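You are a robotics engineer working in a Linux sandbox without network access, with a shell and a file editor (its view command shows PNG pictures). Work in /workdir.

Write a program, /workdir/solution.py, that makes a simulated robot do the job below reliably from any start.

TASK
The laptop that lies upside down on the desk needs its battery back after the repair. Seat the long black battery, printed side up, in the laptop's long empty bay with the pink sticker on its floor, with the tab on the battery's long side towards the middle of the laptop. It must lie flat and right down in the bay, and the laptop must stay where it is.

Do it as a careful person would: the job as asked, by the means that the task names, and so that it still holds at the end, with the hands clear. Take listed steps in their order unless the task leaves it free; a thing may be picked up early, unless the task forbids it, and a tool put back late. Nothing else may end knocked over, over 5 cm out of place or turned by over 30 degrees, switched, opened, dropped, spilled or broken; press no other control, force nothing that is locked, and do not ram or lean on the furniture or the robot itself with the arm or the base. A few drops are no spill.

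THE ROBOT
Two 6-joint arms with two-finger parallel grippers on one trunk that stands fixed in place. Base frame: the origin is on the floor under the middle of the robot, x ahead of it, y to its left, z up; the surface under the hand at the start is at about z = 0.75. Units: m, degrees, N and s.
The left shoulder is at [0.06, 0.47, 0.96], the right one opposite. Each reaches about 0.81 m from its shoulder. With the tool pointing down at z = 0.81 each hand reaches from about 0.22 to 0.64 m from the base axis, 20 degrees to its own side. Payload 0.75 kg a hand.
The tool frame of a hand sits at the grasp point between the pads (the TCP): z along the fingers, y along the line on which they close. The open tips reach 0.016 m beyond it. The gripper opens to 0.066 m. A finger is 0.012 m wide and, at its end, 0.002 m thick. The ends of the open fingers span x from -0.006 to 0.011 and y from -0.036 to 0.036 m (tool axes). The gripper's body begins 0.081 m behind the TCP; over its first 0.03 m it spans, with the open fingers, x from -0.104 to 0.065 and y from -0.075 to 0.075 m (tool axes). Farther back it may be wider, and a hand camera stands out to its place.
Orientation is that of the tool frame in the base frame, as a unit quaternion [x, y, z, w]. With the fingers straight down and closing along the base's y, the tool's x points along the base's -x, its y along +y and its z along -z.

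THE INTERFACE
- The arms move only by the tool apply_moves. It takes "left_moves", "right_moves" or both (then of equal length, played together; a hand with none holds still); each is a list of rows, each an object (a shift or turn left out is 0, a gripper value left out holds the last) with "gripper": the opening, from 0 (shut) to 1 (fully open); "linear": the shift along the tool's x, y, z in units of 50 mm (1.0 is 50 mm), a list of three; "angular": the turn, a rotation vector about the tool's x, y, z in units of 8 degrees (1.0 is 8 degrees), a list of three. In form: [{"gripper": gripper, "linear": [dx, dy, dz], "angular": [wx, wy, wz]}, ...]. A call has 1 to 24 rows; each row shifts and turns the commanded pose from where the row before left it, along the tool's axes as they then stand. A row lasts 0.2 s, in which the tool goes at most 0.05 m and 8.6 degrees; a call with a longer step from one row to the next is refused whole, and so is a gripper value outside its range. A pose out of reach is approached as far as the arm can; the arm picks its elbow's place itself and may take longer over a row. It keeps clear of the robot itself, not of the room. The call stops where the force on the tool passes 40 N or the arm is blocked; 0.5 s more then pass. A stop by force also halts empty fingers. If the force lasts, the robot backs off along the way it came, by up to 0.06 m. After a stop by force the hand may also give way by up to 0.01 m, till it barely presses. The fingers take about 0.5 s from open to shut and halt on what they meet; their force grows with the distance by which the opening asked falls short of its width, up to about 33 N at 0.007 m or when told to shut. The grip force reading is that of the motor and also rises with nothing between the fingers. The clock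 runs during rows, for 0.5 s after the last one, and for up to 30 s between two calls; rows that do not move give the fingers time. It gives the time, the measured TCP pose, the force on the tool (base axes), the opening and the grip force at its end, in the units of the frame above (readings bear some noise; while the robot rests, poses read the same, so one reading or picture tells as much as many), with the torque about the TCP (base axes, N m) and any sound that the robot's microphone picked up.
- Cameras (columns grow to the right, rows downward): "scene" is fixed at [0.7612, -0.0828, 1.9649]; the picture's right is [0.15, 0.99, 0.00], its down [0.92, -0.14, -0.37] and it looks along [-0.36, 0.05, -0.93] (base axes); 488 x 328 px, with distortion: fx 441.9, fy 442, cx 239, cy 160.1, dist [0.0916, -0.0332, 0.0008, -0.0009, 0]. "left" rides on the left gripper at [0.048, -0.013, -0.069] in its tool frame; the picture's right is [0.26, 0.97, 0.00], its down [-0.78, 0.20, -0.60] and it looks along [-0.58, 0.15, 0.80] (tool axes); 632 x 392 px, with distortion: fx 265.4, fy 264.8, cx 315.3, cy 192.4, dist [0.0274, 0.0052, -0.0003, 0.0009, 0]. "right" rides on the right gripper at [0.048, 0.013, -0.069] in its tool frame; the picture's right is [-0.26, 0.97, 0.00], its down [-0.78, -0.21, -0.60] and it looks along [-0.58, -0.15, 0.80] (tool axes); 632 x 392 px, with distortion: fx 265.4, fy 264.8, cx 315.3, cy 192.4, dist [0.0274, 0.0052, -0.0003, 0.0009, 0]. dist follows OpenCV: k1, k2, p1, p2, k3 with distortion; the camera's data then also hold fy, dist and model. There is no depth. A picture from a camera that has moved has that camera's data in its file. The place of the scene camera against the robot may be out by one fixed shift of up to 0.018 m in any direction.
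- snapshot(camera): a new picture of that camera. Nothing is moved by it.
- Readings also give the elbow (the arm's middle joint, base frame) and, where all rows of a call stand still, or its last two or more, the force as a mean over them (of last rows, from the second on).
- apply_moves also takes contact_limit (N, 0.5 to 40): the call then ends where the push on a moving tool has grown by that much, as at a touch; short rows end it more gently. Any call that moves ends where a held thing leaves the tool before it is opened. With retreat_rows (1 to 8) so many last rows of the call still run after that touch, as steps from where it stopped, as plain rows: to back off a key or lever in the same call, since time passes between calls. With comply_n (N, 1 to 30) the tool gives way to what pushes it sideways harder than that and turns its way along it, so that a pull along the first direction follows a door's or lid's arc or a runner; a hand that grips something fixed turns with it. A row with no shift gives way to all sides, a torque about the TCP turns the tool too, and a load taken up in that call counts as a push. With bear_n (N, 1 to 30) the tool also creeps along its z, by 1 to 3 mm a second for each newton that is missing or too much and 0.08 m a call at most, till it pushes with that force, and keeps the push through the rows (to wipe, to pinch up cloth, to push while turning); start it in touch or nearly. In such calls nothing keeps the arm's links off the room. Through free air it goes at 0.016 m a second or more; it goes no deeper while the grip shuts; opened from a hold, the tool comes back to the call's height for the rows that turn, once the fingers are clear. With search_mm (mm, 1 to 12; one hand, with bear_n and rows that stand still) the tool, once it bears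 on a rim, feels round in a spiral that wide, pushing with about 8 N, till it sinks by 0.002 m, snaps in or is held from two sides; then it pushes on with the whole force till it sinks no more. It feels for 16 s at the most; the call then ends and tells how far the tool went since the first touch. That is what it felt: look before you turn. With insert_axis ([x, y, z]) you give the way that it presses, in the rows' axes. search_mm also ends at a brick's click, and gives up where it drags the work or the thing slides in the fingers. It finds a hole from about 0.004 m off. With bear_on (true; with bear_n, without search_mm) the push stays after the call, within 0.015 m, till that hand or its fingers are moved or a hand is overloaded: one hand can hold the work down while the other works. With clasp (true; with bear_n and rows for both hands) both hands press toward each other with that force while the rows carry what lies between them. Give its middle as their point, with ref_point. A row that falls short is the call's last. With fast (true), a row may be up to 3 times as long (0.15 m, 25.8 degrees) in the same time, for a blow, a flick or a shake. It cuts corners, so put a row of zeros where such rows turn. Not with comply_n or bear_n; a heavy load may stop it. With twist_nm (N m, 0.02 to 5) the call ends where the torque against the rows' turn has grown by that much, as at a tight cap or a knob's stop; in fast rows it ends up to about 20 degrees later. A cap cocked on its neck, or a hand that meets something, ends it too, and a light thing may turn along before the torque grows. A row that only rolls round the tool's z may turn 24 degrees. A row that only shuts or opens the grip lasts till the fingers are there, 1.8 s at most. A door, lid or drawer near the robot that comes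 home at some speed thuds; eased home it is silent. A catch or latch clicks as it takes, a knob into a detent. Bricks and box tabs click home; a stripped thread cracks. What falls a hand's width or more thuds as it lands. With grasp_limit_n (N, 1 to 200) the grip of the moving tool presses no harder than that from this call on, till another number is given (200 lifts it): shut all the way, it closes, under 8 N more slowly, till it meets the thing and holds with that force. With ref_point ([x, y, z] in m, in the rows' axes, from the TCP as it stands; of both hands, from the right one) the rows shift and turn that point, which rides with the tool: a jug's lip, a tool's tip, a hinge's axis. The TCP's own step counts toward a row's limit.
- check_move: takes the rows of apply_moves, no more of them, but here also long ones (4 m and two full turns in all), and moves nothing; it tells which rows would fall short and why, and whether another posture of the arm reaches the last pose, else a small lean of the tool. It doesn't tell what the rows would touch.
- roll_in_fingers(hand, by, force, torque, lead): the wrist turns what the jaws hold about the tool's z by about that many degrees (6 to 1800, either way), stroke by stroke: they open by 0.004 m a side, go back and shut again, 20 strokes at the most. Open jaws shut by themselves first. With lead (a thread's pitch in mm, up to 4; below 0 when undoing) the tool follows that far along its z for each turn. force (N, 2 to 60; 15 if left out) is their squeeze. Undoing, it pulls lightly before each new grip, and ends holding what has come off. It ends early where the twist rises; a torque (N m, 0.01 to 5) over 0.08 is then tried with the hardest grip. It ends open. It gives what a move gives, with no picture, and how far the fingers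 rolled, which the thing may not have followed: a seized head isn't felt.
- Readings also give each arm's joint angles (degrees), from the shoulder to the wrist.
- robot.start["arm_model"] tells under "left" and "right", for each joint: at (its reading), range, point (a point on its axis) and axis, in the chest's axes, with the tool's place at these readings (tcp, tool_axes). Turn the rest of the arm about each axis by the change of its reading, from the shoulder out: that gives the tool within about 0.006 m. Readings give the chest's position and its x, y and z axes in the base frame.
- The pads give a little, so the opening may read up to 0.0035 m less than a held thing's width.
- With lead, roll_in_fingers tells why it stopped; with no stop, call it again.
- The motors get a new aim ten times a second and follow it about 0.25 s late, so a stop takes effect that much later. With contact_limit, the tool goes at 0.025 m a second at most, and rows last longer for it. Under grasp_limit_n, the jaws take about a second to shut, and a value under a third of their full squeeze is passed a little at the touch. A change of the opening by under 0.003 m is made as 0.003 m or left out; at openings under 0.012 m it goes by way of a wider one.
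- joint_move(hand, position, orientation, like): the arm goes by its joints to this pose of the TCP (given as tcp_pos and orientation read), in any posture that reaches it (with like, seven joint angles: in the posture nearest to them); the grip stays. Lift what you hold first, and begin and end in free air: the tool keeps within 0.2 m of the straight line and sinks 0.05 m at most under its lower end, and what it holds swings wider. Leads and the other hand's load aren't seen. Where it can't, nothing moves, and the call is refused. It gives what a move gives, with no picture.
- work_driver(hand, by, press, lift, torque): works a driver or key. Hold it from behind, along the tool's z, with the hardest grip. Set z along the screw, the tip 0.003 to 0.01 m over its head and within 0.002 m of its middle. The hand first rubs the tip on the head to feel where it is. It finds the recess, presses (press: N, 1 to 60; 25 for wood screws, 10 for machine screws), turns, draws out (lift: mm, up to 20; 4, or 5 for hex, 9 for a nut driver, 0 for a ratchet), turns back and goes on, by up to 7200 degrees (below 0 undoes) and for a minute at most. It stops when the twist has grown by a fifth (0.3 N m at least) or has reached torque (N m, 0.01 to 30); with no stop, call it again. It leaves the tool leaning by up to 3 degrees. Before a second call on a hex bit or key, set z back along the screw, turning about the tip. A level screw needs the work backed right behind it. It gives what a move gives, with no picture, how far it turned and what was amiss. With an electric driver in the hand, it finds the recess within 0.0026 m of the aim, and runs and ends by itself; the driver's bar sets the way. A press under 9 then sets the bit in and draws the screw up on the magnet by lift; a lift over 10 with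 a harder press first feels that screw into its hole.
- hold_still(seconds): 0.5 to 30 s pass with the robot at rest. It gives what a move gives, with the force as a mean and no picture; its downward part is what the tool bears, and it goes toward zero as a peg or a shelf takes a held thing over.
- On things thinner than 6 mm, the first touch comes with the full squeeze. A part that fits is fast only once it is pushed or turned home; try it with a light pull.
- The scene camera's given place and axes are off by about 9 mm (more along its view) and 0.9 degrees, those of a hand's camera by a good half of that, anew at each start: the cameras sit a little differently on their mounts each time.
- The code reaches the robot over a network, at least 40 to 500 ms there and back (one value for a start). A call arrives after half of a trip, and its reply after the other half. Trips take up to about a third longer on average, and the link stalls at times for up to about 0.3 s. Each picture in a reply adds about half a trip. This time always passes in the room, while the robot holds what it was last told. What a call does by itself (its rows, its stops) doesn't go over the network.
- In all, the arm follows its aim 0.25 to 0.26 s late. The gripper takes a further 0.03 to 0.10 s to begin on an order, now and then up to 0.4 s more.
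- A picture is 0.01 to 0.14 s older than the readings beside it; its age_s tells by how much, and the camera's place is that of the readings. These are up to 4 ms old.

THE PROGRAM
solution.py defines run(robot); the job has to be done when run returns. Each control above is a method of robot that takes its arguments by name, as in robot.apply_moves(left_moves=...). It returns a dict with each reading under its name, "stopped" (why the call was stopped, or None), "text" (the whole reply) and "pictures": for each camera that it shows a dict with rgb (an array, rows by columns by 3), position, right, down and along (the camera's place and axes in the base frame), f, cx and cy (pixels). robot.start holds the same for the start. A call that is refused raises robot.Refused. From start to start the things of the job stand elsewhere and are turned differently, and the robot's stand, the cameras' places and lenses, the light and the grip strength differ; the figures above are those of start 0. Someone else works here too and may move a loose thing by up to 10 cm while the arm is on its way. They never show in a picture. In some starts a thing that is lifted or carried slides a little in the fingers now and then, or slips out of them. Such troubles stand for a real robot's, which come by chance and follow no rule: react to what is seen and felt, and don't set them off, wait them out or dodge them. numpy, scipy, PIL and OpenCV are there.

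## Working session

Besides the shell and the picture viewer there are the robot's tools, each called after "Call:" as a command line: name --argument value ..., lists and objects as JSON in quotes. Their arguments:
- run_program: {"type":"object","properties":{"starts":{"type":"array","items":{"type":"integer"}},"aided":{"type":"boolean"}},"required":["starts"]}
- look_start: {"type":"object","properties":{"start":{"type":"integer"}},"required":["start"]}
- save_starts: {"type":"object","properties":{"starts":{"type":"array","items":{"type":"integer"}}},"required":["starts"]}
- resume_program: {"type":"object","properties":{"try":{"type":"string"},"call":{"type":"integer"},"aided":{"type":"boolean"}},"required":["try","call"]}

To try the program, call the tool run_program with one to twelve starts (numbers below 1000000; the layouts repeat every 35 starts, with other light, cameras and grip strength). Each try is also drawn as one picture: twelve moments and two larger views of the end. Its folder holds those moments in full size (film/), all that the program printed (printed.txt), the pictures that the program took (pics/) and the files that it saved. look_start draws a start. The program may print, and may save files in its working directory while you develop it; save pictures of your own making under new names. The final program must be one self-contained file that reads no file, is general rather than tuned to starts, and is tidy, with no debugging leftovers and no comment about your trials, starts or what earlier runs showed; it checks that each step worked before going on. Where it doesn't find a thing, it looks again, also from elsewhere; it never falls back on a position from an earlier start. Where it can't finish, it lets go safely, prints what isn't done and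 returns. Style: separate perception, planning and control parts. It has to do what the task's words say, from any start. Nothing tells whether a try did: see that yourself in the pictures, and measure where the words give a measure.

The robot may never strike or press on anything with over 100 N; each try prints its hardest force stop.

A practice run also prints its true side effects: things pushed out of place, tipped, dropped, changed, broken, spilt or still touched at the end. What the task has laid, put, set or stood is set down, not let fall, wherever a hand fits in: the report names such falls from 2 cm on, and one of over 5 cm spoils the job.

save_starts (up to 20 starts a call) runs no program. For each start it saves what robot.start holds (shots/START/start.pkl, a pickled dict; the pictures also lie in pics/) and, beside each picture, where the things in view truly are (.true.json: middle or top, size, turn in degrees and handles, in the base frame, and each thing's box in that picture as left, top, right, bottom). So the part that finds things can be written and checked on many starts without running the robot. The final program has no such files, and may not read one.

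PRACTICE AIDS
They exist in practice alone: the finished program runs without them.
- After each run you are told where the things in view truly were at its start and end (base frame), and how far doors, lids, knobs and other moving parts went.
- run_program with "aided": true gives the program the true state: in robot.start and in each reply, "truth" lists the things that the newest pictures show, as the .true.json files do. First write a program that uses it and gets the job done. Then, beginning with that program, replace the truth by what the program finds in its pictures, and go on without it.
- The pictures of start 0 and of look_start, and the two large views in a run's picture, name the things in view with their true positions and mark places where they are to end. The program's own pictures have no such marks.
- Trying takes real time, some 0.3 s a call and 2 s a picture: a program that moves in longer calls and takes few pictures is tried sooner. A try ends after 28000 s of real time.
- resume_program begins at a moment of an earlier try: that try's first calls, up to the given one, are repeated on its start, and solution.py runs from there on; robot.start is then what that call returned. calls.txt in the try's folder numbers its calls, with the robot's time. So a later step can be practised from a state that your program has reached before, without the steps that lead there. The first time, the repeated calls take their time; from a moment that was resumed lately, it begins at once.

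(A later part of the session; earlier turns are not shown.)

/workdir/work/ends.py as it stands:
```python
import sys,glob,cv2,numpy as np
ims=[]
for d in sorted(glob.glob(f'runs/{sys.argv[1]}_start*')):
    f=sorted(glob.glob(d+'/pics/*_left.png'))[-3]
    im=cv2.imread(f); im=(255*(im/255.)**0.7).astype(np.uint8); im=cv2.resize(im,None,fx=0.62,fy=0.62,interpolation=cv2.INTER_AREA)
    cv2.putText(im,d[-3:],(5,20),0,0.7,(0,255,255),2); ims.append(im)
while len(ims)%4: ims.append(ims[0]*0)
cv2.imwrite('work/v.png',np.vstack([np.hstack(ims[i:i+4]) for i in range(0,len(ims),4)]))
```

View /workdir/work/v.png

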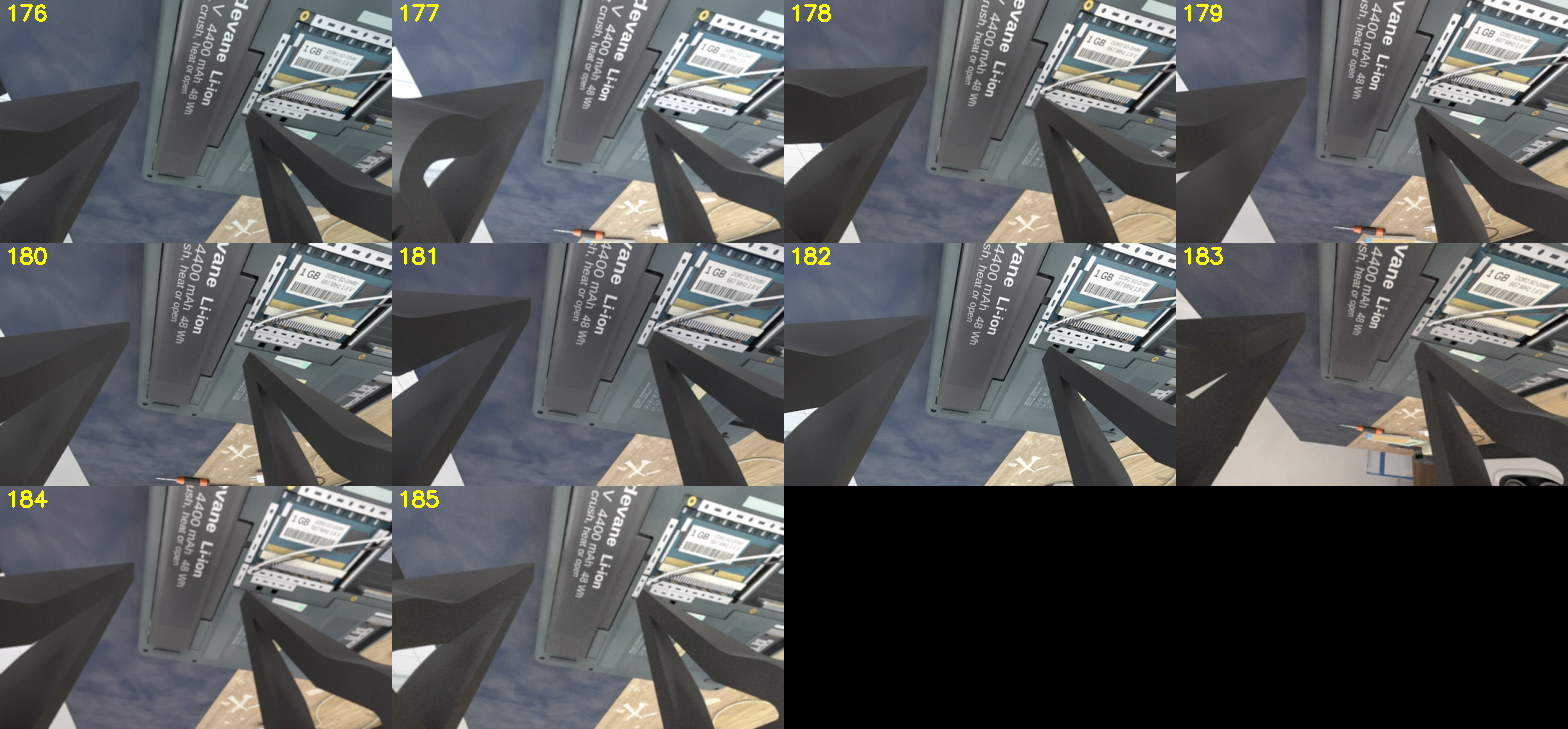

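Call:
run_program --starts '[186,187,188,189,190,191,192,193,194,195,196,197]'

```text
start 186: the program ran to its end; ended at 190 s after 104 calls; force stops 0; side effects: none; picture: runs/047_start186/film.png
truly, at the start (base frame, m): laptop battery middle [0.575, -0.114, 0.759], turned 33.0 degrees; battery bay top [0.48, 0.177, 0.766], turned -90.0 degrees; battery lock slider middle [0.511, 0.275, 0.777], slid to 0.0 (shut 0.0, open 0.006); memory clip on the battery side middle [0.53, 0.22, 0.777], slid to 0.0 (shut 0.0, open 0.004); blue memory module middle [0.565, 0.209, 0.775], turned -90.0 degrees; laptop middle [0.57, 0.217, 0.771], turned -90.0 degrees; laptop lid middle [0.57, 0.217, 0.754], turned to -0.0 degrees (shut 0.0, open 130.0); white antenna wire middle [0.624, 0.212, 0.782]; black antenna wire middle [0.628, 0.215, 0.782]
truly, at the end (base frame, m): laptop battery middle [0.485, 0.177, 0.775], turned -90.0 degrees; battery bay top [0.48, 0.177, 0.766], turned -90.0 degrees; battery lock slider middle [0.511, 0.275, 0.777], slid to -0.0 (shut 0.0, open 0.006); memory clip on the battery side middle [0.53, 0.22, 0.777], slid to 0.0 (shut 0.0, open 0.004); laptop middle [0.57, 0.217, 0.771], turned -90.0 degrees; cross head screwdriver middle [0.573, -0.3, 0.758], turned -90.0 degrees; blue memory module middle [0.565, 0.209, 0.775], turned -90.0 degrees; laptop lid middle [0.57, 0.217, 0.754], turned to -0.0 degrees (shut 0.0, open 130.0); white antenna wire middle [0.624, 0.212, 0.782]; black antenna wire middle [0.628, 0.215, 0.782]; brown notebook cover middle [0.686, -0.386, 0.765], turned to -0.0 degrees (shut 0.0, open 180.0); brown notebook middle [0.686, -0.385, 0.761], turned -78.0 degrees
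truly, parts that move: battery lock slider slides from 0 (shut) to 6 (open) mm: 0 at the start, 0 to 6 on the way, -0 at the end; memory clip on the battery side slides from 0 (shut) to 4 (open) mm: 0 at the start, 0 to 0 on the way, 0 at the end; laptop lid turns from 0 (shut) to 130 (open) degrees: -0 at the start, -0 to -0 on the way, -0 at the end; brown notebook cover turns from 0 (shut) to 180 (open) degrees: -0 at the start, -0 to -0 on the way, -0 at the end; memory clip on the disk side slides from 0 (shut) to 4 (open) mm: 0 at the start, 0 to 0 on the way, 0 at the end; green notebook cover turns from 0 (shut) to 180 (open) degrees: -0 at the start, -0 to -0 on the way, -0 at the end
The battery is seated and its lock is shut again.

start 187: the program ran to its end; ended at 227 s after 128 calls; force stops 0; side effects: none; picture: runs/047_start187/film.png
truly, at the start (base frame, m): laptop battery middle [0.539, -0.248, 0.759], turned -112.0 degrees; battery bay top [0.48, 0.077, 0.766], turned -90.0 degrees; battery lock slider middle [0.511, 0.175, 0.777], slid to 0.0 (shut 0.0, open 0.006); memory clip on the battery side middle [0.53, 0.12, 0.777], slid to 0.0 (shut 0.0, open 0.004); blue memory module middle [0.565, 0.109, 0.775], turned -90.0 degrees; laptop middle [0.57, 0.117, 0.771], turned -90.0 degrees; laptop lid middle [0.57, 0.117, 0.754], turned to -0.0 degrees (shut 0.0, open 130.0); white antenna wire middle [0.624, 0.112, 0.782]; black antenna wire middle [0.628, 0.115, 0.782]; cross head screwdriver middle [0.573, -0.4, 0.758], turned -90.0 degrees
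truly, at the end (base frame, m): laptop battery middle [0.485, 0.077, 0.775], turned -90.0 degrees; battery bay top [0.48, 0.077, 0.766], turned -90.0 degrees; cross head screwdriver middle [0.573, -0.4, 0.758], turned -90.0 degrees; battery lock slider middle [0.511, 0.175, 0.777], slid to 0.0 (shut 0.0, open 0.006); memory clip on the battery side middle [0.53, 0.12, 0.777], slid to 0.0 (shut 0.0, open 0.004); brown notebook cover middle [0.686, -0.486, 0.765], turned to -0.0 degrees (shut 0.0, open 180.0); brown notebook middle [0.686, -0.485, 0.761], turned -78.0 degrees; laptop middle [0.57, 0.117, 0.771], turned -90.0 degrees
truly, parts that move: battery lock slider slides from 0 (shut) to 6 (open) mm: 0 at the start, 0 to 6 on the way, 0 at the end; memory clip on the battery side slides from 0 (shut) to 4 (open) mm: 0 at the start, 0 to 0 on the way, 0 at the end; laptop lid turns from 0 (shut) to 130 (open) degrees: -0 at the start, -0 to -0 on the way, -0 at the end; brown notebook cover turns from 0 (shut) to 180 (open) degrees: -0 at the start, -0 to -0 on the way, -0 at the end; memory clip on the disk side slides from 0 (shut) to 4 (open) mm: 0 at the start, 0 to 0 on the way, 0 at the end; green notebook cover turns from 0 (shut) to 180 (open) degrees: -0 at the start, -0 to -0 on the way, -0 at the end
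The battery is seated and its lock is shut again.

start 188: the program ran to its end; ended at 336 s after 190 calls; force stops 0; side effects: none; picture: runs/047_start188/film.png
truly, at the start (base frame, m): laptop battery middle [0.44, -0.127, 0.759], turned -164.0 degrees; battery bay top [0.43, 0.127, 0.766], turned -90.0 degrees; memory clip on the battery side middle [0.48, 0.17, 0.777], slid to 0.0 (shut 0.0, open 0.004); battery lock slider middle [0.461, 0.225, 0.777], slid to 0.0 (shut 0.0, open 0.006); blue memory module middle [0.515, 0.159, 0.775], turned -90.0 degrees; laptop middle [0.52, 0.167, 0.771], turned -90.0 degrees; laptop lid middle [0.52, 0.167, 0.754], turned to -0.0 degrees (shut 0.0, open 130.0); white antenna wire middle [0.574, 0.162, 0.782]; black antenna wire middle [0.578, 0.165, 0.782]; cross head screwdriver middle [0.523, -0.35, 0.758], turned -90.0 degrees
truly, at the end (base frame, m): laptop battery middle [0.435, 0.127, 0.775], turned -90.0 degrees; battery bay top [0.43, 0.127, 0.766], turned -90.0 degrees; battery lock slider middle [0.461, 0.225, 0.777], slid to -0.0 (shut 0.0, open 0.006); cross head screwdriver middle [0.523, -0.35, 0.758], turned -90.0 degrees; memory clip on the battery side middle [0.48, 0.17, 0.777], slid to 0.0 (shut 0.0, open 0.004); laptop middle [0.52, 0.167, 0.771], turned -90.0 degrees; brown notebook cover middle [0.636, -0.436, 0.765], turned to -0.0 degrees (shut 0.0, open 180.0); brown notebook middle [0.636, -0.435, 0.761], turned -78.0 degrees; blue memory module middle [0.515, 0.159, 0.775], turned -90.0 degrees; white antenna wire middle [0.574, 0.162, 0.782]; black antenna wire middle [0.578, 0.165, 0.782]; green notebook cover middle [0.689, -0.486, 0.757], turned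 to -0.0 degrees (shut 0.0, open 180.0); green notebook middle [0.689, -0.485, 0.753], turned -94.0 degrees
truly, parts that move: memory clip on the battery side slides from 0 (shut) to 4 (open) mm: 0 at the start, 0 to 0 on the way, 0 at the end; battery lock slider slides from 0 (shut) to 6 (open) mm: 0 at the start, 0 to 6 on the way, -0 at the end; laptop lid turns from 0 (shut) to 130 (open) degrees: -0 at the start, -0 to -0 on the way, -0 at the end; brown notebook cover turns from 0 (shut) to 180 (open) degrees: -0 at the start, -0 to -0 on the way, -0 at the end; green notebook cover turns from 0 (shut) to 180 (open) degrees: -0 at the start, -0 to -0 on the way, -0 at the end; memory clip on the disk side slides from 0 (shut) to 4 (open) mm: 0 at the start, 0 to 0 on the way, 0 at the end
Setback: the battery went out of sight.
Setback: the battery slipped out of the fingers.
Setback: the battery slipped out of the fingers.
The battery is seated and its lock is shut again.

start 189: the program ran to its end; ended at 183 s after 106 calls; force stops 0; side effects: none; picture: runs/047_start189/film.png
truly, at the start (base frame, m): laptop battery middle [0.579, -0.269, 0.759], turned -151.0 degrees; battery bay top [0.48, 0.078, 0.766], turned -90.0 degrees; cross head screwdriver middle [0.574, -0.4, 0.758], turned -90.0 degrees; battery lock slider middle [0.511, 0.175, 0.777], slid to 0.0 (shut 0.0, open 0.006); brown notebook cover middle [0.686, -0.485, 0.765], turned to -0.0 degrees (shut 0.0, open 180.0); brown notebook middle [0.686, -0.485, 0.761], turned -78.0 degrees; blue memory module middle [0.565, 0.11, 0.775], turned -90.0 degrees; laptop middle [0.57, 0.118, 0.771], turned -90.0 degrees; laptop lid middle [0.57, 0.117, 0.754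], turned to -0.0 degrees (shut 0.0, open 130.0); usb charger middle [0.754, -0.288, 0.764], turned 124.0 degrees; white antenna wire middle [0.624, 0.112, 0.782]; black antenna wire middle [0.628, 0.115, 0.782]; white usb plug middle [0.792, -0.263, 0.764], turned 124.0 degrees; green notebook cover middle [0.739, -0.535, 0.757], turned to -0.0 degrees (shut 0.0, open 180.0); green notebook middle [0.739, -0.535, 0.753], turned -94.0 degrees
truly, at the end (base frame, m): laptop battery middle [0.485, 0.078, 0.775], turned -90.0 degrees; battery bay top [0.48, 0.077, 0.766], turned -90.0 degrees; cross head screwdriver middle [0.574, -0.4, 0.758], turned -90.0 degrees; battery lock slider middle [0.511, 0.175, 0.777], slid to 0.0001 (shut 0.0, open 0.006); brown notebook cover middle [0.686, -0.485, 0.765], turned to -0.0 degrees (shut 0.0, open 180.0); memory clip on the battery side middle [0.53, 0.12, 0.777], slid to 0.0 (shut 0.0, open 0.004); brown notebook middle [0.686, -0.485, 0.761], turned -78.0 degrees; laptop middle [0.57, 0.117, 0.771], turned -90.0 degrees
truly, parts that move: battery lock slider slides from 0 (shut) to 6 (open) mm: 0 at the start, 0 to 6 on the way, 0.1 at the end; brown notebook cover turns from 0 (shut) to 180 (open) degrees: -0 at the start, -0 to -0 on the way, -0 at the end; laptop lid turns from 0 (shut) to 130 (open) degrees: -0 at the start, -0 to -0 on the way, -0 at the end; green notebook cover turns from 0 (shut) to 180 (open) degrees: -0 at the start, -0 to -0 on the way, -0 at the end; memory clip on the battery side slides from 0 (shut) to 4 (open) mm: 0 at the start, 0 to 0 on the way, 0 at the end; memory clip on the disk side slides from 0 (shut) to 4 (open) mm: 0 at the start, 0 to 0 on the way, 0 at the end
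The battery is seated and its lock is shut again.

start 190: the program ran to its end; ended at 221 s after 118 calls; force stops 0; side effects: none; picture: runs/047_start190/film.png
truly, at the start (base frame, m): laptop battery middle [0.371, -0.169, 0.759], turned 74.0 degrees; battery bay top [0.48, 0.127, 0.766], turned -90.0 degrees; memory clip on the battery side middle [0.53, 0.17, 0.777], slid to 0.0 (shut 0.0, open 0.004); battery lock slider middle [0.511, 0.225, 0.777], slid to 0.0 (shut 0.0, open 0.006); blue memory module middle [0.565, 0.159, 0.775], turned -90.0 degrees; laptop middle [0.57, 0.167, 0.771], turned -90.0 degrees; laptop lid middle [0.57, 0.167, 0.754], turned to -0.0 degrees (shut 0.0, open 130.0); white antenna wire middle [0.624, 0.162, 0.782]; black antenna wire middle [0.628, 0.165, 0.782]
truly, at the end (base frame, m): laptop battery middle [0.485, 0.127, 0.775], turned -90.0 degrees; battery bay top [0.48, 0.127, 0.766], turned -90.0 degrees; battery lock slider middle [0.511, 0.225, 0.777], slid to -0.0 (shut 0.0, open 0.006); cross head screwdriver middle [0.573, -0.35, 0.758], turned -90.0 degrees; memory clip on the battery side middle [0.53, 0.17, 0.777], slid to 0.0 (shut 0.0, open 0.004); laptop middle [0.57, 0.167, 0.771], turned -90.0 degrees; blue memory module middle [0.565, 0.159, 0.775], turned -90.0 degrees; brown notebook cover middle [0.686, -0.436, 0.765], turned to -0.0 degrees (shut 0.0, open 180.0); brown notebook middle [0.686, -0.435, 0.761], turned -78.0 degrees; laptop lid middle [0.57, 0.167, 0.754], turned to -0.0 degrees (shut 0.0, open 130.0)
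truly, parts that move: memory clip on the battery side slides from 0 (shut) to 4 (open) mm: 0 at the start, 0 to 0 on the way, 0 at the end; battery lock slider slides from 0 (shut) to 6 (open) mm: 0 at the start, 0 to 6 on the way, -0 at the end; laptop lid turns from 0 (shut) to 130 (open) degrees: -0 at the start, -0 to -0 on the way, -0 at the end; brown notebook cover turns from 0 (shut) to 180 (open) degrees: -0 at the start, -0 to -0 on the way, -0 at the end; memory clip on the disk side slides from 0 (shut) to 4 (open) mm: 0 at the start, 0 to 0 on the way, 0 at the end; green notebook cover turns from 0 (shut) to 180 (open) degrees: -0 at the start, -0 to -0 on the way, -0 at the end
Setback: the battery went out of sight.
The battery is seated and its lock is shut again.

start 191: the program ran to its end; ended at 172 s after 99 calls; force stops 0; side effects: none; picture: runs/047_start191/film.png
truly, at the start (base frame, m): laptop battery middle [0.401, -0.174, 0.759], turned -107.0 degrees; battery bay top [0.43, 0.127, 0.766], turned -90.0 degrees; memory clip on the battery side middle [0.48, 0.17, 0.777], slid to 0.0 (shut 0.0, open 0.004); battery lock slider middle [0.461, 0.225, 0.777], slid to 0.0 (shut 0.0, open 0.006); blue memory module middle [0.515, 0.159, 0.775], turned -90.0 degrees; laptop middle [0.52, 0.167, 0.771], turned -90.0 degrees; laptop lid middle [0.52, 0.167, 0.754], turned to -0.0 degrees (shut 0.0, open 130.0); white antenna wire middle [0.574, 0.162, 0.782]; black antenna wire middle [0.578, 0.165, 0.782]; cross head screwdriver middle [0.523, -0.35, 0.758], turned -90.0 degrees
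truly, at the end (base frame, m): laptop battery middle [0.435, 0.127, 0.775], turned -90.0 degrees; battery bay top [0.43, 0.127, 0.766], turned -90.0 degrees; battery lock slider middle [0.461, 0.225, 0.777], slid to 0.0 (shut 0.0, open 0.006); cross head screwdriver middle [0.523, -0.35, 0.758], turned -90.0 degrees; memory clip on the battery side middle [0.48, 0.17, 0.777], slid to 0.0 (shut 0.0, open 0.004); laptop middle [0.52, 0.167, 0.771], turned -90.0 degrees; brown notebook cover middle [0.636, -0.436, 0.765], turned to -0.0 degrees (shut 0.0, open 180.0); brown notebook middle [0.636, -0.435, 0.761], turned -78.0 degrees; blue memory module middle [0.515, 0.159, 0.775], turned -90.0 degrees; laptop lid middle [0.52, 0.167, 0.754], turned to -0.0 degrees (shut 0.0, open 130.0); white antenna wire middle [0.574, 0.162, 0.782]; black antenna wire middle [0.578, 0.165, 0.782]; green notebook cover middle [0.689, -0.486, 0.757], turned to -0.0 degrees (shut 0.0, open 180.0); green notebook middle [0.689, -0.485, 0.753], turned -94.0 degrees
truly, parts that move: memory clip on the battery side slides from 0 (shut) to 4 (open) mm: 0 at the start, 0 to 0 on the way, 0 at the end; battery lock slider slides from 0 (shut) to 6 (open) mm: 0 at the start, 0 to 6 on the way, 0 at the end; laptop lid turns from 0 (shut) to 130 (open) degrees: -0 at the start, -0 to -0 on the way, -0 at the end; brown notebook cover turns from 0 (shut) to 180 (open) degrees: -0 at the start, -0 to -0 on the way, -0 at the end; green notebook cover turns from 0 (shut) to 180 (open) degrees: -0 at the start, -0 to -0 on the way, -0 at the end; memory clip on the disk side slides from 0 (shut) to 4 (open) mm: 0 at the start, 0 to 0 on the way, 0 at the end
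The battery is seated and its lock is shut again.

start 192: the program ran to its end; ended at 231 s after 123 calls; force stops 0; side effects: none; picture: runs/047_start192/film.png
truly, at the start (base frame, m): laptop battery middle [0.372, -0.111, 0.759], turned -35.0 degrees; battery bay top [0.43, 0.128, 0.766], turned -90.0 degrees; memory clip on the battery side middle [0.48, 0.17, 0.777], slid to 0.0 (shut 0.0, open 0.004); battery lock slider middle [0.461, 0.225, 0.777], slid to 0.0 (shut 0.0, open 0.006); blue memory module middle [0.515, 0.16, 0.775], turned -90.0 degrees; laptop middle [0.52, 0.168, 0.771], turned -90.0 degrees; laptop lid middle [0.52, 0.167, 0.754], turned to -0.0 degrees (shut 0.0, open 130.0); white antenna wire middle [0.574, 0.162, 0.782]; black antenna wire middle [0.578, 0.165, 0.782]; cross head screwdriver middle [0.524, -0.35, 0.758], turned -90.0 degrees
truly, at the end (base frame, m): laptop battery middle [0.435, 0.127, 0.775], turned -90.0 degrees; battery bay top [0.43, 0.127, 0.766], turned -90.0 degrees; battery lock slider middle [0.461, 0.225, 0.777], slid to 0.0 (shut 0.0, open 0.006); cross head screwdriver middle [0.524, -0.35, 0.758], turned -90.0 degrees; memory clip on the battery side middle [0.48, 0.17, 0.777], slid to 0.0 (shut 0.0, open 0.004); laptop middle [0.52, 0.167, 0.771], turned -90.0 degrees; brown notebook cover middle [0.636, -0.435, 0.765], turned to -0.0 degrees (shut 0.0, open 180.0); brown notebook middle [0.636, -0.435, 0.761], turned -78.0 degrees; blue memory module middle [0.515, 0.159, 0.775], turned -90.0 degrees; laptop lid middle [0.52, 0.167, 0.754], turned to -0.0 degrees (shut 0.0, open 130.0); white antenna wire middle [0.574, 0.162, 0.782]; black antenna wire middle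 [0.578, 0.165, 0.782]; green notebook cover middle [0.689, -0.485, 0.757], turned to -0.0 degrees (shut 0.0, open 180.0); green notebook middle [0.689, -0.485, 0.753], turned -94.0 degrees
truly, parts that move: memory clip on the battery side slides from 0 (shut) to 4 (open) mm: 0 at the start, 0 to 0 on the way, 0 at the end; battery lock slider slides from 0 (shut) to 6 (open) mm: 0 at the start, 0 to 6 on the way, 0 at the end; laptop lid turns from 0 (shut) to 130 (open) degrees: -0 at the start, -0 to -0 on the way, -0 at the end; brown notebook cover turns from 0 (shut) to 180 (open) degrees: -0 at the start, -0 to -0 on the way, -0 at the end; green notebook cover turns from 0 (shut) to 180 (open) degrees: -0 at the start, -0 to -0 on the way, -0 at the end; memory clip on the disk side slides from 0 (shut) to 4 (open) mm: 0 at the start, 0 to 0 on the way, 0 at the end
The battery is seated and its lock is shut again.

start 193: the program ran to its end; ended at 266 s after 117 calls; force stops 0; side effects: none; picture: runs/047_start193/film.png
truly, at the start (base frame, m): laptop battery middle [0.291, -0.058, 0.759], turned 42.0 degrees; battery bay top [0.38, 0.178, 0.766], turned -90.0 degrees; case screw middle [0.356, 0.061, 0.777], turned -90.0 degrees; memory clip on the battery side middle [0.43, 0.22, 0.777], slid to 0.0 (shut 0.0, open 0.004); battery lock slider middle [0.411, 0.275, 0.777], slid to 0.0 (shut 0.0, open 0.006); blue memory module middle [0.465, 0.21, 0.775], turned -90.0 degrees; laptop middle [0.47, 0.218, 0.771], turned -90.0 degrees; memory clip on the disk side middle [0.5, 0.22, 0.777], slid to 0.0 (shut 0.0, open 0.004); laptop lid middle [0.47, 0.217, 0.754], turned to -0.0 degrees (shut 0.0, open 130.0);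 white antenna wire middle [0.524, 0.212, 0.782]; black antenna wire middle [0.528, 0.215, 0.782]; cross head screwdriver middle [0.474, -0.3, 0.758], turned -90.0 degrees; crumpled tissue middle [0.717, 0.115, 0.76]; usb charger middle [0.654, -0.188, 0.764], turned 124.0 degrees
truly, at the end (base frame, m): laptop battery middle [0.385, 0.178, 0.775], turned -90.0 degrees; battery bay top [0.38, 0.177, 0.766], turned -90.0 degrees; battery lock slider middle [0.411, 0.275, 0.777], slid to 0.0 (shut 0.0, open 0.006); memory clip on the battery side middle [0.43, 0.22, 0.777], slid to 0.0 (shut 0.0, open 0.004); laptop middle [0.47, 0.218, 0.771], turned -90.0 degrees; cross head screwdriver middle [0.474, -0.3, 0.758], turned -90.0 degrees; blue memory module middle [0.465, 0.21, 0.775], turned -90.0 degrees; laptop lid middle [0.469, 0.217, 0.754], turned to -0.0 degrees (shut 0.0, open 130.0); brown notebook cover middle [0.586, -0.385, 0.765], turned to -0.0 degrees (shut 0.0, open 180.0); brown notebook middle [0.586, -0.385, 0.761], turned -78.0 degrees; white antenna wire middle [0.524, 0.212, 0.782]; black antenna wire middle [0.528, 0.215, 0.782]; green notebook cover middle [0.639, -0.435, 0.757], turned to -0.0 degrees (shut 0.0, open 180.0); green notebook middle [0.639, -0.435, 0.753], turned -94.0 degrees
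truly, parts that move: memory clip on the battery side slides from 0 (shut) to 4 (open) mm: 0 at the start, 0 to 0 on the way, 0 at the end; battery lock slider slides from 0 (shut) to 6 (open) mm: 0 at the start, 0 to 6 on the way, 0 at the end; memory clip on the disk side slides from 0 (shut) to 4 (open) mm: 0 at the start, 0 to 0 on the way, 0 at the end; laptop lid turns from 0 (shut) to 130 (open) degrees: -0 at the start, -0 to -0 on the way, -0 at the end; brown notebook cover turns from 0 (shut) to 180 (open) degrees: -0 at the start, -0 to -0 on the way, -0 at the end; green notebook cover turns from 0 (shut) to 180 (open) degrees: -0 at the start, -0 to -0 on the way, -0 at the end
The battery is seated and its lock is shut again.

start 194: the program ran to its end; ended at 205 s after 112 calls; force stops 0; side effects: none; picture: runs/047_start194/film.png
truly, at the start (base frame, m): laptop battery middle [0.361, -0.252, 0.759], turned 127.0 degrees; battery bay top [0.43, 0.077, 0.766], turned -90.0 degrees; memory clip on the battery side middle [0.48, 0.12, 0.777], slid to 0.0 (shut 0.0, open 0.004); cross head screwdriver middle [0.523, -0.4, 0.758], turned -90.0 degrees; battery lock slider middle [0.461, 0.175, 0.777], slid to 0.0 (shut 0.0, open 0.006); blue memory module middle [0.515, 0.109, 0.775], turned -90.0 degrees; laptop middle [0.52, 0.117, 0.771], turned -90.0 degrees; laptop lid middle [0.52, 0.117, 0.754], turned to -0.0 degrees (shut 0.0, open 130.0); white antenna wire middle [0.574, 0.112, 0.782]; black antenna wire middle [0.578, 0.115, 0.782]; brown notebook cover middle [0.636, -0.486, 0.765], turned to -0.0 degrees (shut 0.0, open 180.0); brown notebook middle [0.636, -0.485, 0.761], turned -78.0 degrees; usb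 charger middle [0.704, -0.288, 0.764], turned 124.0 degrees; white usb plug middle [0.742, -0.263, 0.764], turned 124.0 degrees; green notebook cover middle [0.689, -0.536, 0.757], turned to -0.0 degrees (shut 0.0, open 180.0); green notebook middle [0.689, -0.535, 0.753], turned -94.0 degrees
truly, at the end (base frame, m): laptop battery middle [0.435, 0.077, 0.775], turned -90.0 degrees; battery bay top [0.43, 0.077, 0.766], turned -90.0 degrees; cross head screwdriver middle [0.523, -0.4, 0.758], turned -90.0 degrees; battery lock slider middle [0.461, 0.175, 0.777], slid to -0.0 (shut 0.0, open 0.006); brown notebook cover middle [0.636, -0.486, 0.765], turned to -0.0 degrees (shut 0.0, open 180.0); brown notebook middle [0.636, -0.485, 0.761], turned -78.0 degrees; memory clip on the battery side middle [0.48, 0.12, 0.777], slid to 0.0 (shut 0.0, open 0.004); laptop middle [0.52, 0.117, 0.771], turned -90.0 degrees; blue memory module middle [0.515, 0.109, 0.775], turned -90.0 degrees; laptop lid middle [0.52, 0.117, 0.754], turned to -0.0 degrees (shut 0.0, open 130.0); green notebook cover middle [0.689, -0.536, 0.757], turned to -0.0 degrees (shut 0.0, open 180.0); green notebook middle [0.689, -0.535, 0.753], turned -94.0 degrees
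truly, parts that move: memory clip on the battery side slides from 0 (shut) to 4 (open) mm: 0 at the start, 0 to 0 on the way, 0 at the end; battery lock slider slides from 0 (shut) to 6 (open) mm: 0 at the start, 0 to 6 on the way, -0 at the end; laptop lid turns from 0 (shut) to 130 (open) degrees: -0 at the start, -0 to -0 on the way, -0 at the end; brown notebook cover turns from 0 (shut) to 180 (open) degrees: -0 at the start, -0 to -0 on the way, -0 at the end; green notebook cover turns from 0 (shut) to 180 (open) degrees: -0 at the start, -0 to -0 on the way, -0 at the end; memory clip on the disk side slides from 0 (shut) to 4 (open) mm: 0 at the start, 0 to 0 on the way, 0 at the end
The battery is seated and its lock is shut again.

start 195: the program ran to its end; ended at 195 s after 111 calls; force stops 0; side effects: none; picture: runs/047_start195/film.png
truly, at the start (base frame, m): laptop battery middle [0.574, -0.207, 0.759], turned -165.0 degrees; battery bay top [0.48, 0.077, 0.766], turned -90.0 degrees; cross head screwdriver middle [0.573, -0.4, 0.758], turned -90.0 degrees; battery lock slider middle [0.511, 0.175, 0.777], slid to 0.0 (shut 0.0, open 0.006); blue memory module middle [0.565, 0.109, 0.775], turned -90.0 degrees; laptop middle [0.57, 0.117, 0.771], turned -90.0 degrees; laptop lid middle [0.57, 0.117, 0.754], turned to -0.0 degrees (shut 0.0, open 130.0)
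truly, at the end (base frame, m): laptop battery middle [0.485, 0.077, 0.775], turned -90.0 degrees; battery bay top [0.48, 0.077, 0.766], turned -90.0 degrees; cross head screwdriver middle [0.573, -0.4, 0.758], turned -90.0 degrees; battery lock slider middle [0.511, 0.175, 0.777], slid to 0.0 (shut 0.0, open 0.006); memory clip on the battery side middle [0.53, 0.12, 0.777], slid to 0.0 (shut 0.0, open 0.004); brown notebook cover middle [0.686, -0.486, 0.765], turned to -0.0 degrees (shut 0.0, open 180.0); laptop middle [0.57, 0.117, 0.771], turned -90.0 degrees; brown notebook middle [0.686, -0.485, 0.761], turned -78.0 degrees
truly, parts that move: battery lock slider slides from 0 (shut) to 6 (open) mm: 0 at the start, 0 to 6 on the way, 0 at the end; laptop lid turns from 0 (shut) to 130 (open) degrees: -0 at the start, -0 to -0 on the way, -0 at the end; brown notebook cover turns from 0 (shut) to 180 (open) degrees: -0 at the start, -0 to -0 on the way, -0 at the end; memory clip on the battery side slides from 0 (shut) to 4 (open) mm: 0 at the start, 0 to 0 on the way, 0 at the end; memory clip on the disk side slides from 0 (shut) to 4 (open) mm: 0 at the start, 0 to 0 on the way, 0 at the end; green notebook cover turns from 0 (shut) to 180 (open) degrees: -0 at the start, -0 to -0 on the way, -0 at the end
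The battery is seated and its lock is shut again.

start 196: the program ran to its end; ended at 311 s after 162 calls; force stops 0; side effects: none; picture: runs/047_start196/film.png
truly, at the start (base frame, m): laptop battery middle [0.412, -0.127, 0.759], turned 167.0 degrees; battery bay top [0.48, 0.077, 0.766], turned -90.0 degrees; battery lock slider middle [0.511, 0.175, 0.777], slid to 0.0 (shut 0.0, open 0.006); memory clip on the battery side middle [0.53, 0.12, 0.777], slid to 0.0 (shut 0.0, open 0.004); blue memory module middle [0.565, 0.109, 0.775], turned -90.0 degrees; laptop middle [0.57, 0.117, 0.771], turned -90.0 degrees; laptop lid middle [0.57, 0.117, 0.754], turned to -0.0 degrees (shut 0.0, open 130.0); white antenna wire middle [0.624, 0.112, 0.782]; black antenna wire middle [0.628, 0.115, 0.782]; cross head screwdriver middle [0.573, -0.4, 0.758], turned -90.0 degrees
truly, at the end (base frame, m): laptop battery middle [0.486, 0.077, 0.775], turned -90.0 degrees; battery bay top [0.48, 0.077, 0.766], turned -90.0 degrees; cross head screwdriver middle [0.573, -0.4, 0.758], turned -90.0 degrees; battery lock slider middle [0.511, 0.175, 0.777], slid to -0.0 (shut 0.0, open 0.006); memory clip on the battery side middle [0.53, 0.12, 0.777], slid to 0.0 (shut 0.0, open 0.004); brown notebook cover middle [0.686, -0.486, 0.765], turned to -0.0 degrees (shut 0.0, open 180.0); brown notebook middle [0.686, -0.485, 0.761], turned -78.0 degrees; laptop middle [0.57, 0.117, 0.771], turned -90.0 degrees
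truly, parts that move: battery lock slider slides from 0 (shut) to 6 (open) mm: 0 at the start, 0 to 6 on the way, -0 at the end; memory clip on the battery side slides from 0 (shut) to 4 (open) mm: 0 at the start, 0 to 0 on the way, 0 at the end; laptop lid turns from 0 (shut) to 130 (open) degrees: -0 at the start, -0 to -0 on the way, -0 at the end; brown notebook cover turns from 0 (shut) to 180 (open) degrees: -0 at the start, -0 to -0 on the way, -0 at the end; memory clip on the disk side slides from 0 (shut) to 4 (open) mm: 0 at the start, 0 to 0 on the way, 0 at the end
Setback: the battery went out of sight.
Setback: the battery slipped out of the fingers.
The battery is seated and its lock is shut again.

start 197: the program ran to its end; ended at 289 s after 150 calls; force stops 0; side effects: none; picture: runs/047_start197/film.png
truly, at the start (base frame, m): laptop battery middle [0.379, -0.142, 0.759], turned 1.0 degrees; battery bay top [0.43, 0.127, 0.766], turned -90.0 degrees; case screw middle [0.406, 0.01, 0.777], turned -90.0 degrees; cross head screwdriver middle [0.523, -0.35, 0.758], turned -90.0 degrees; battery lock slider middle [0.461, 0.225, 0.777], slid to 0.0 (shut 0.0, open 0.006); blue memory module middle [0.515, 0.159, 0.775], turned -90.0 degrees; usb charger middle [0.704, -0.238, 0.764], turned 124.0 degrees; laptop middle [0.52, 0.167, 0.771], turned -90.0 degrees; laptop lid middle [0.52, 0.167, 0.754], turned to -0.0 degrees (shut 0.0, open 130.0); brown notebook cover middle [0.636, -0.436, 0.765], turned to -0.0 degrees (shut 0.0, open 180.0); white usb plug middle [0.742, -0.213, 0.764], turned 124.0 degrees; brown notebook middle [0.636, -0.435, 0.761], turned -78.0 degrees; white antenna wire middle [0.574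, 0.162, 0.782]; black antenna wire middle [0.578, 0.165, 0.782]
truly, at the end (base frame, m): laptop battery middle [0.435, 0.127, 0.775], turned -90.0 degrees; battery bay top [0.43, 0.127, 0.766], turned -90.0 degrees; battery lock slider middle [0.461, 0.225, 0.777], slid to 0.0 (shut 0.0, open 0.006); cross head screwdriver middle [0.523, -0.35, 0.758], turned -90.0 degrees; memory clip on the battery side middle [0.48, 0.17, 0.777], slid to 0.0 (shut 0.0, open 0.004); laptop middle [0.52, 0.167, 0.771], turned -90.0 degrees; brown notebook cover middle [0.636, -0.436, 0.765], turned to -0.0 degrees (shut 0.0, open 180.0); brown notebook middle [0.636, -0.435, 0.761], turned -78.0 degrees; blue memory module middle [0.515, 0.159, 0.775], turned -90.0 degrees; white antenna wire middle [0.574, 0.162, 0.782]; black antenna wire middle [0.578, 0.165, 0.782]; green notebook cover middle [0.689, -0.486, 0.757], turned to -0.0 degrees (shut 0.0, open 180.0); green notebook middle [0.689, -0.485, 0.753], turned -94.0 degrees
truly, parts that move: battery lock slider slides from 0 (shut) to 6 (open) mm: 0 at the start, 0 to 6 on the way, 0 at the end; laptop lid turns from 0 (shut) to 130 (open) degrees: -0 at the start, -0 to -0 on the way, -0 at the end; brown notebook cover turns from 0 (shut) to 180 (open) degrees: -0 at the start, -0 to -0 on the way, -0 at the end; green notebook cover turns from 0 (shut) to 180 (open) degrees: -0 at the start, -0 to -0 on the way, -0 at the end; memory clip on the battery side slides from 0 (shut) to 4 (open) mm: 0 at the start, 0 to 0 on the way, 0 at the end; memory clip on the disk side slides from 0 (shut) to 4 (open) mm: 0 at the start, 0 to 0 on the way, 0 at the end
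Setback: the battery has been moved.
Setback: the battery slipped out of the fingers.
Setback: the battery slipped out of the fingers.
The battery is seated and its lock is shut again.
```

```bash
cd /workdir; python3 work/ends.py 047; md5sum solution.py
```

```text
f91a0c994aa0ce2de02f099acf4f06c1  solution.py
```

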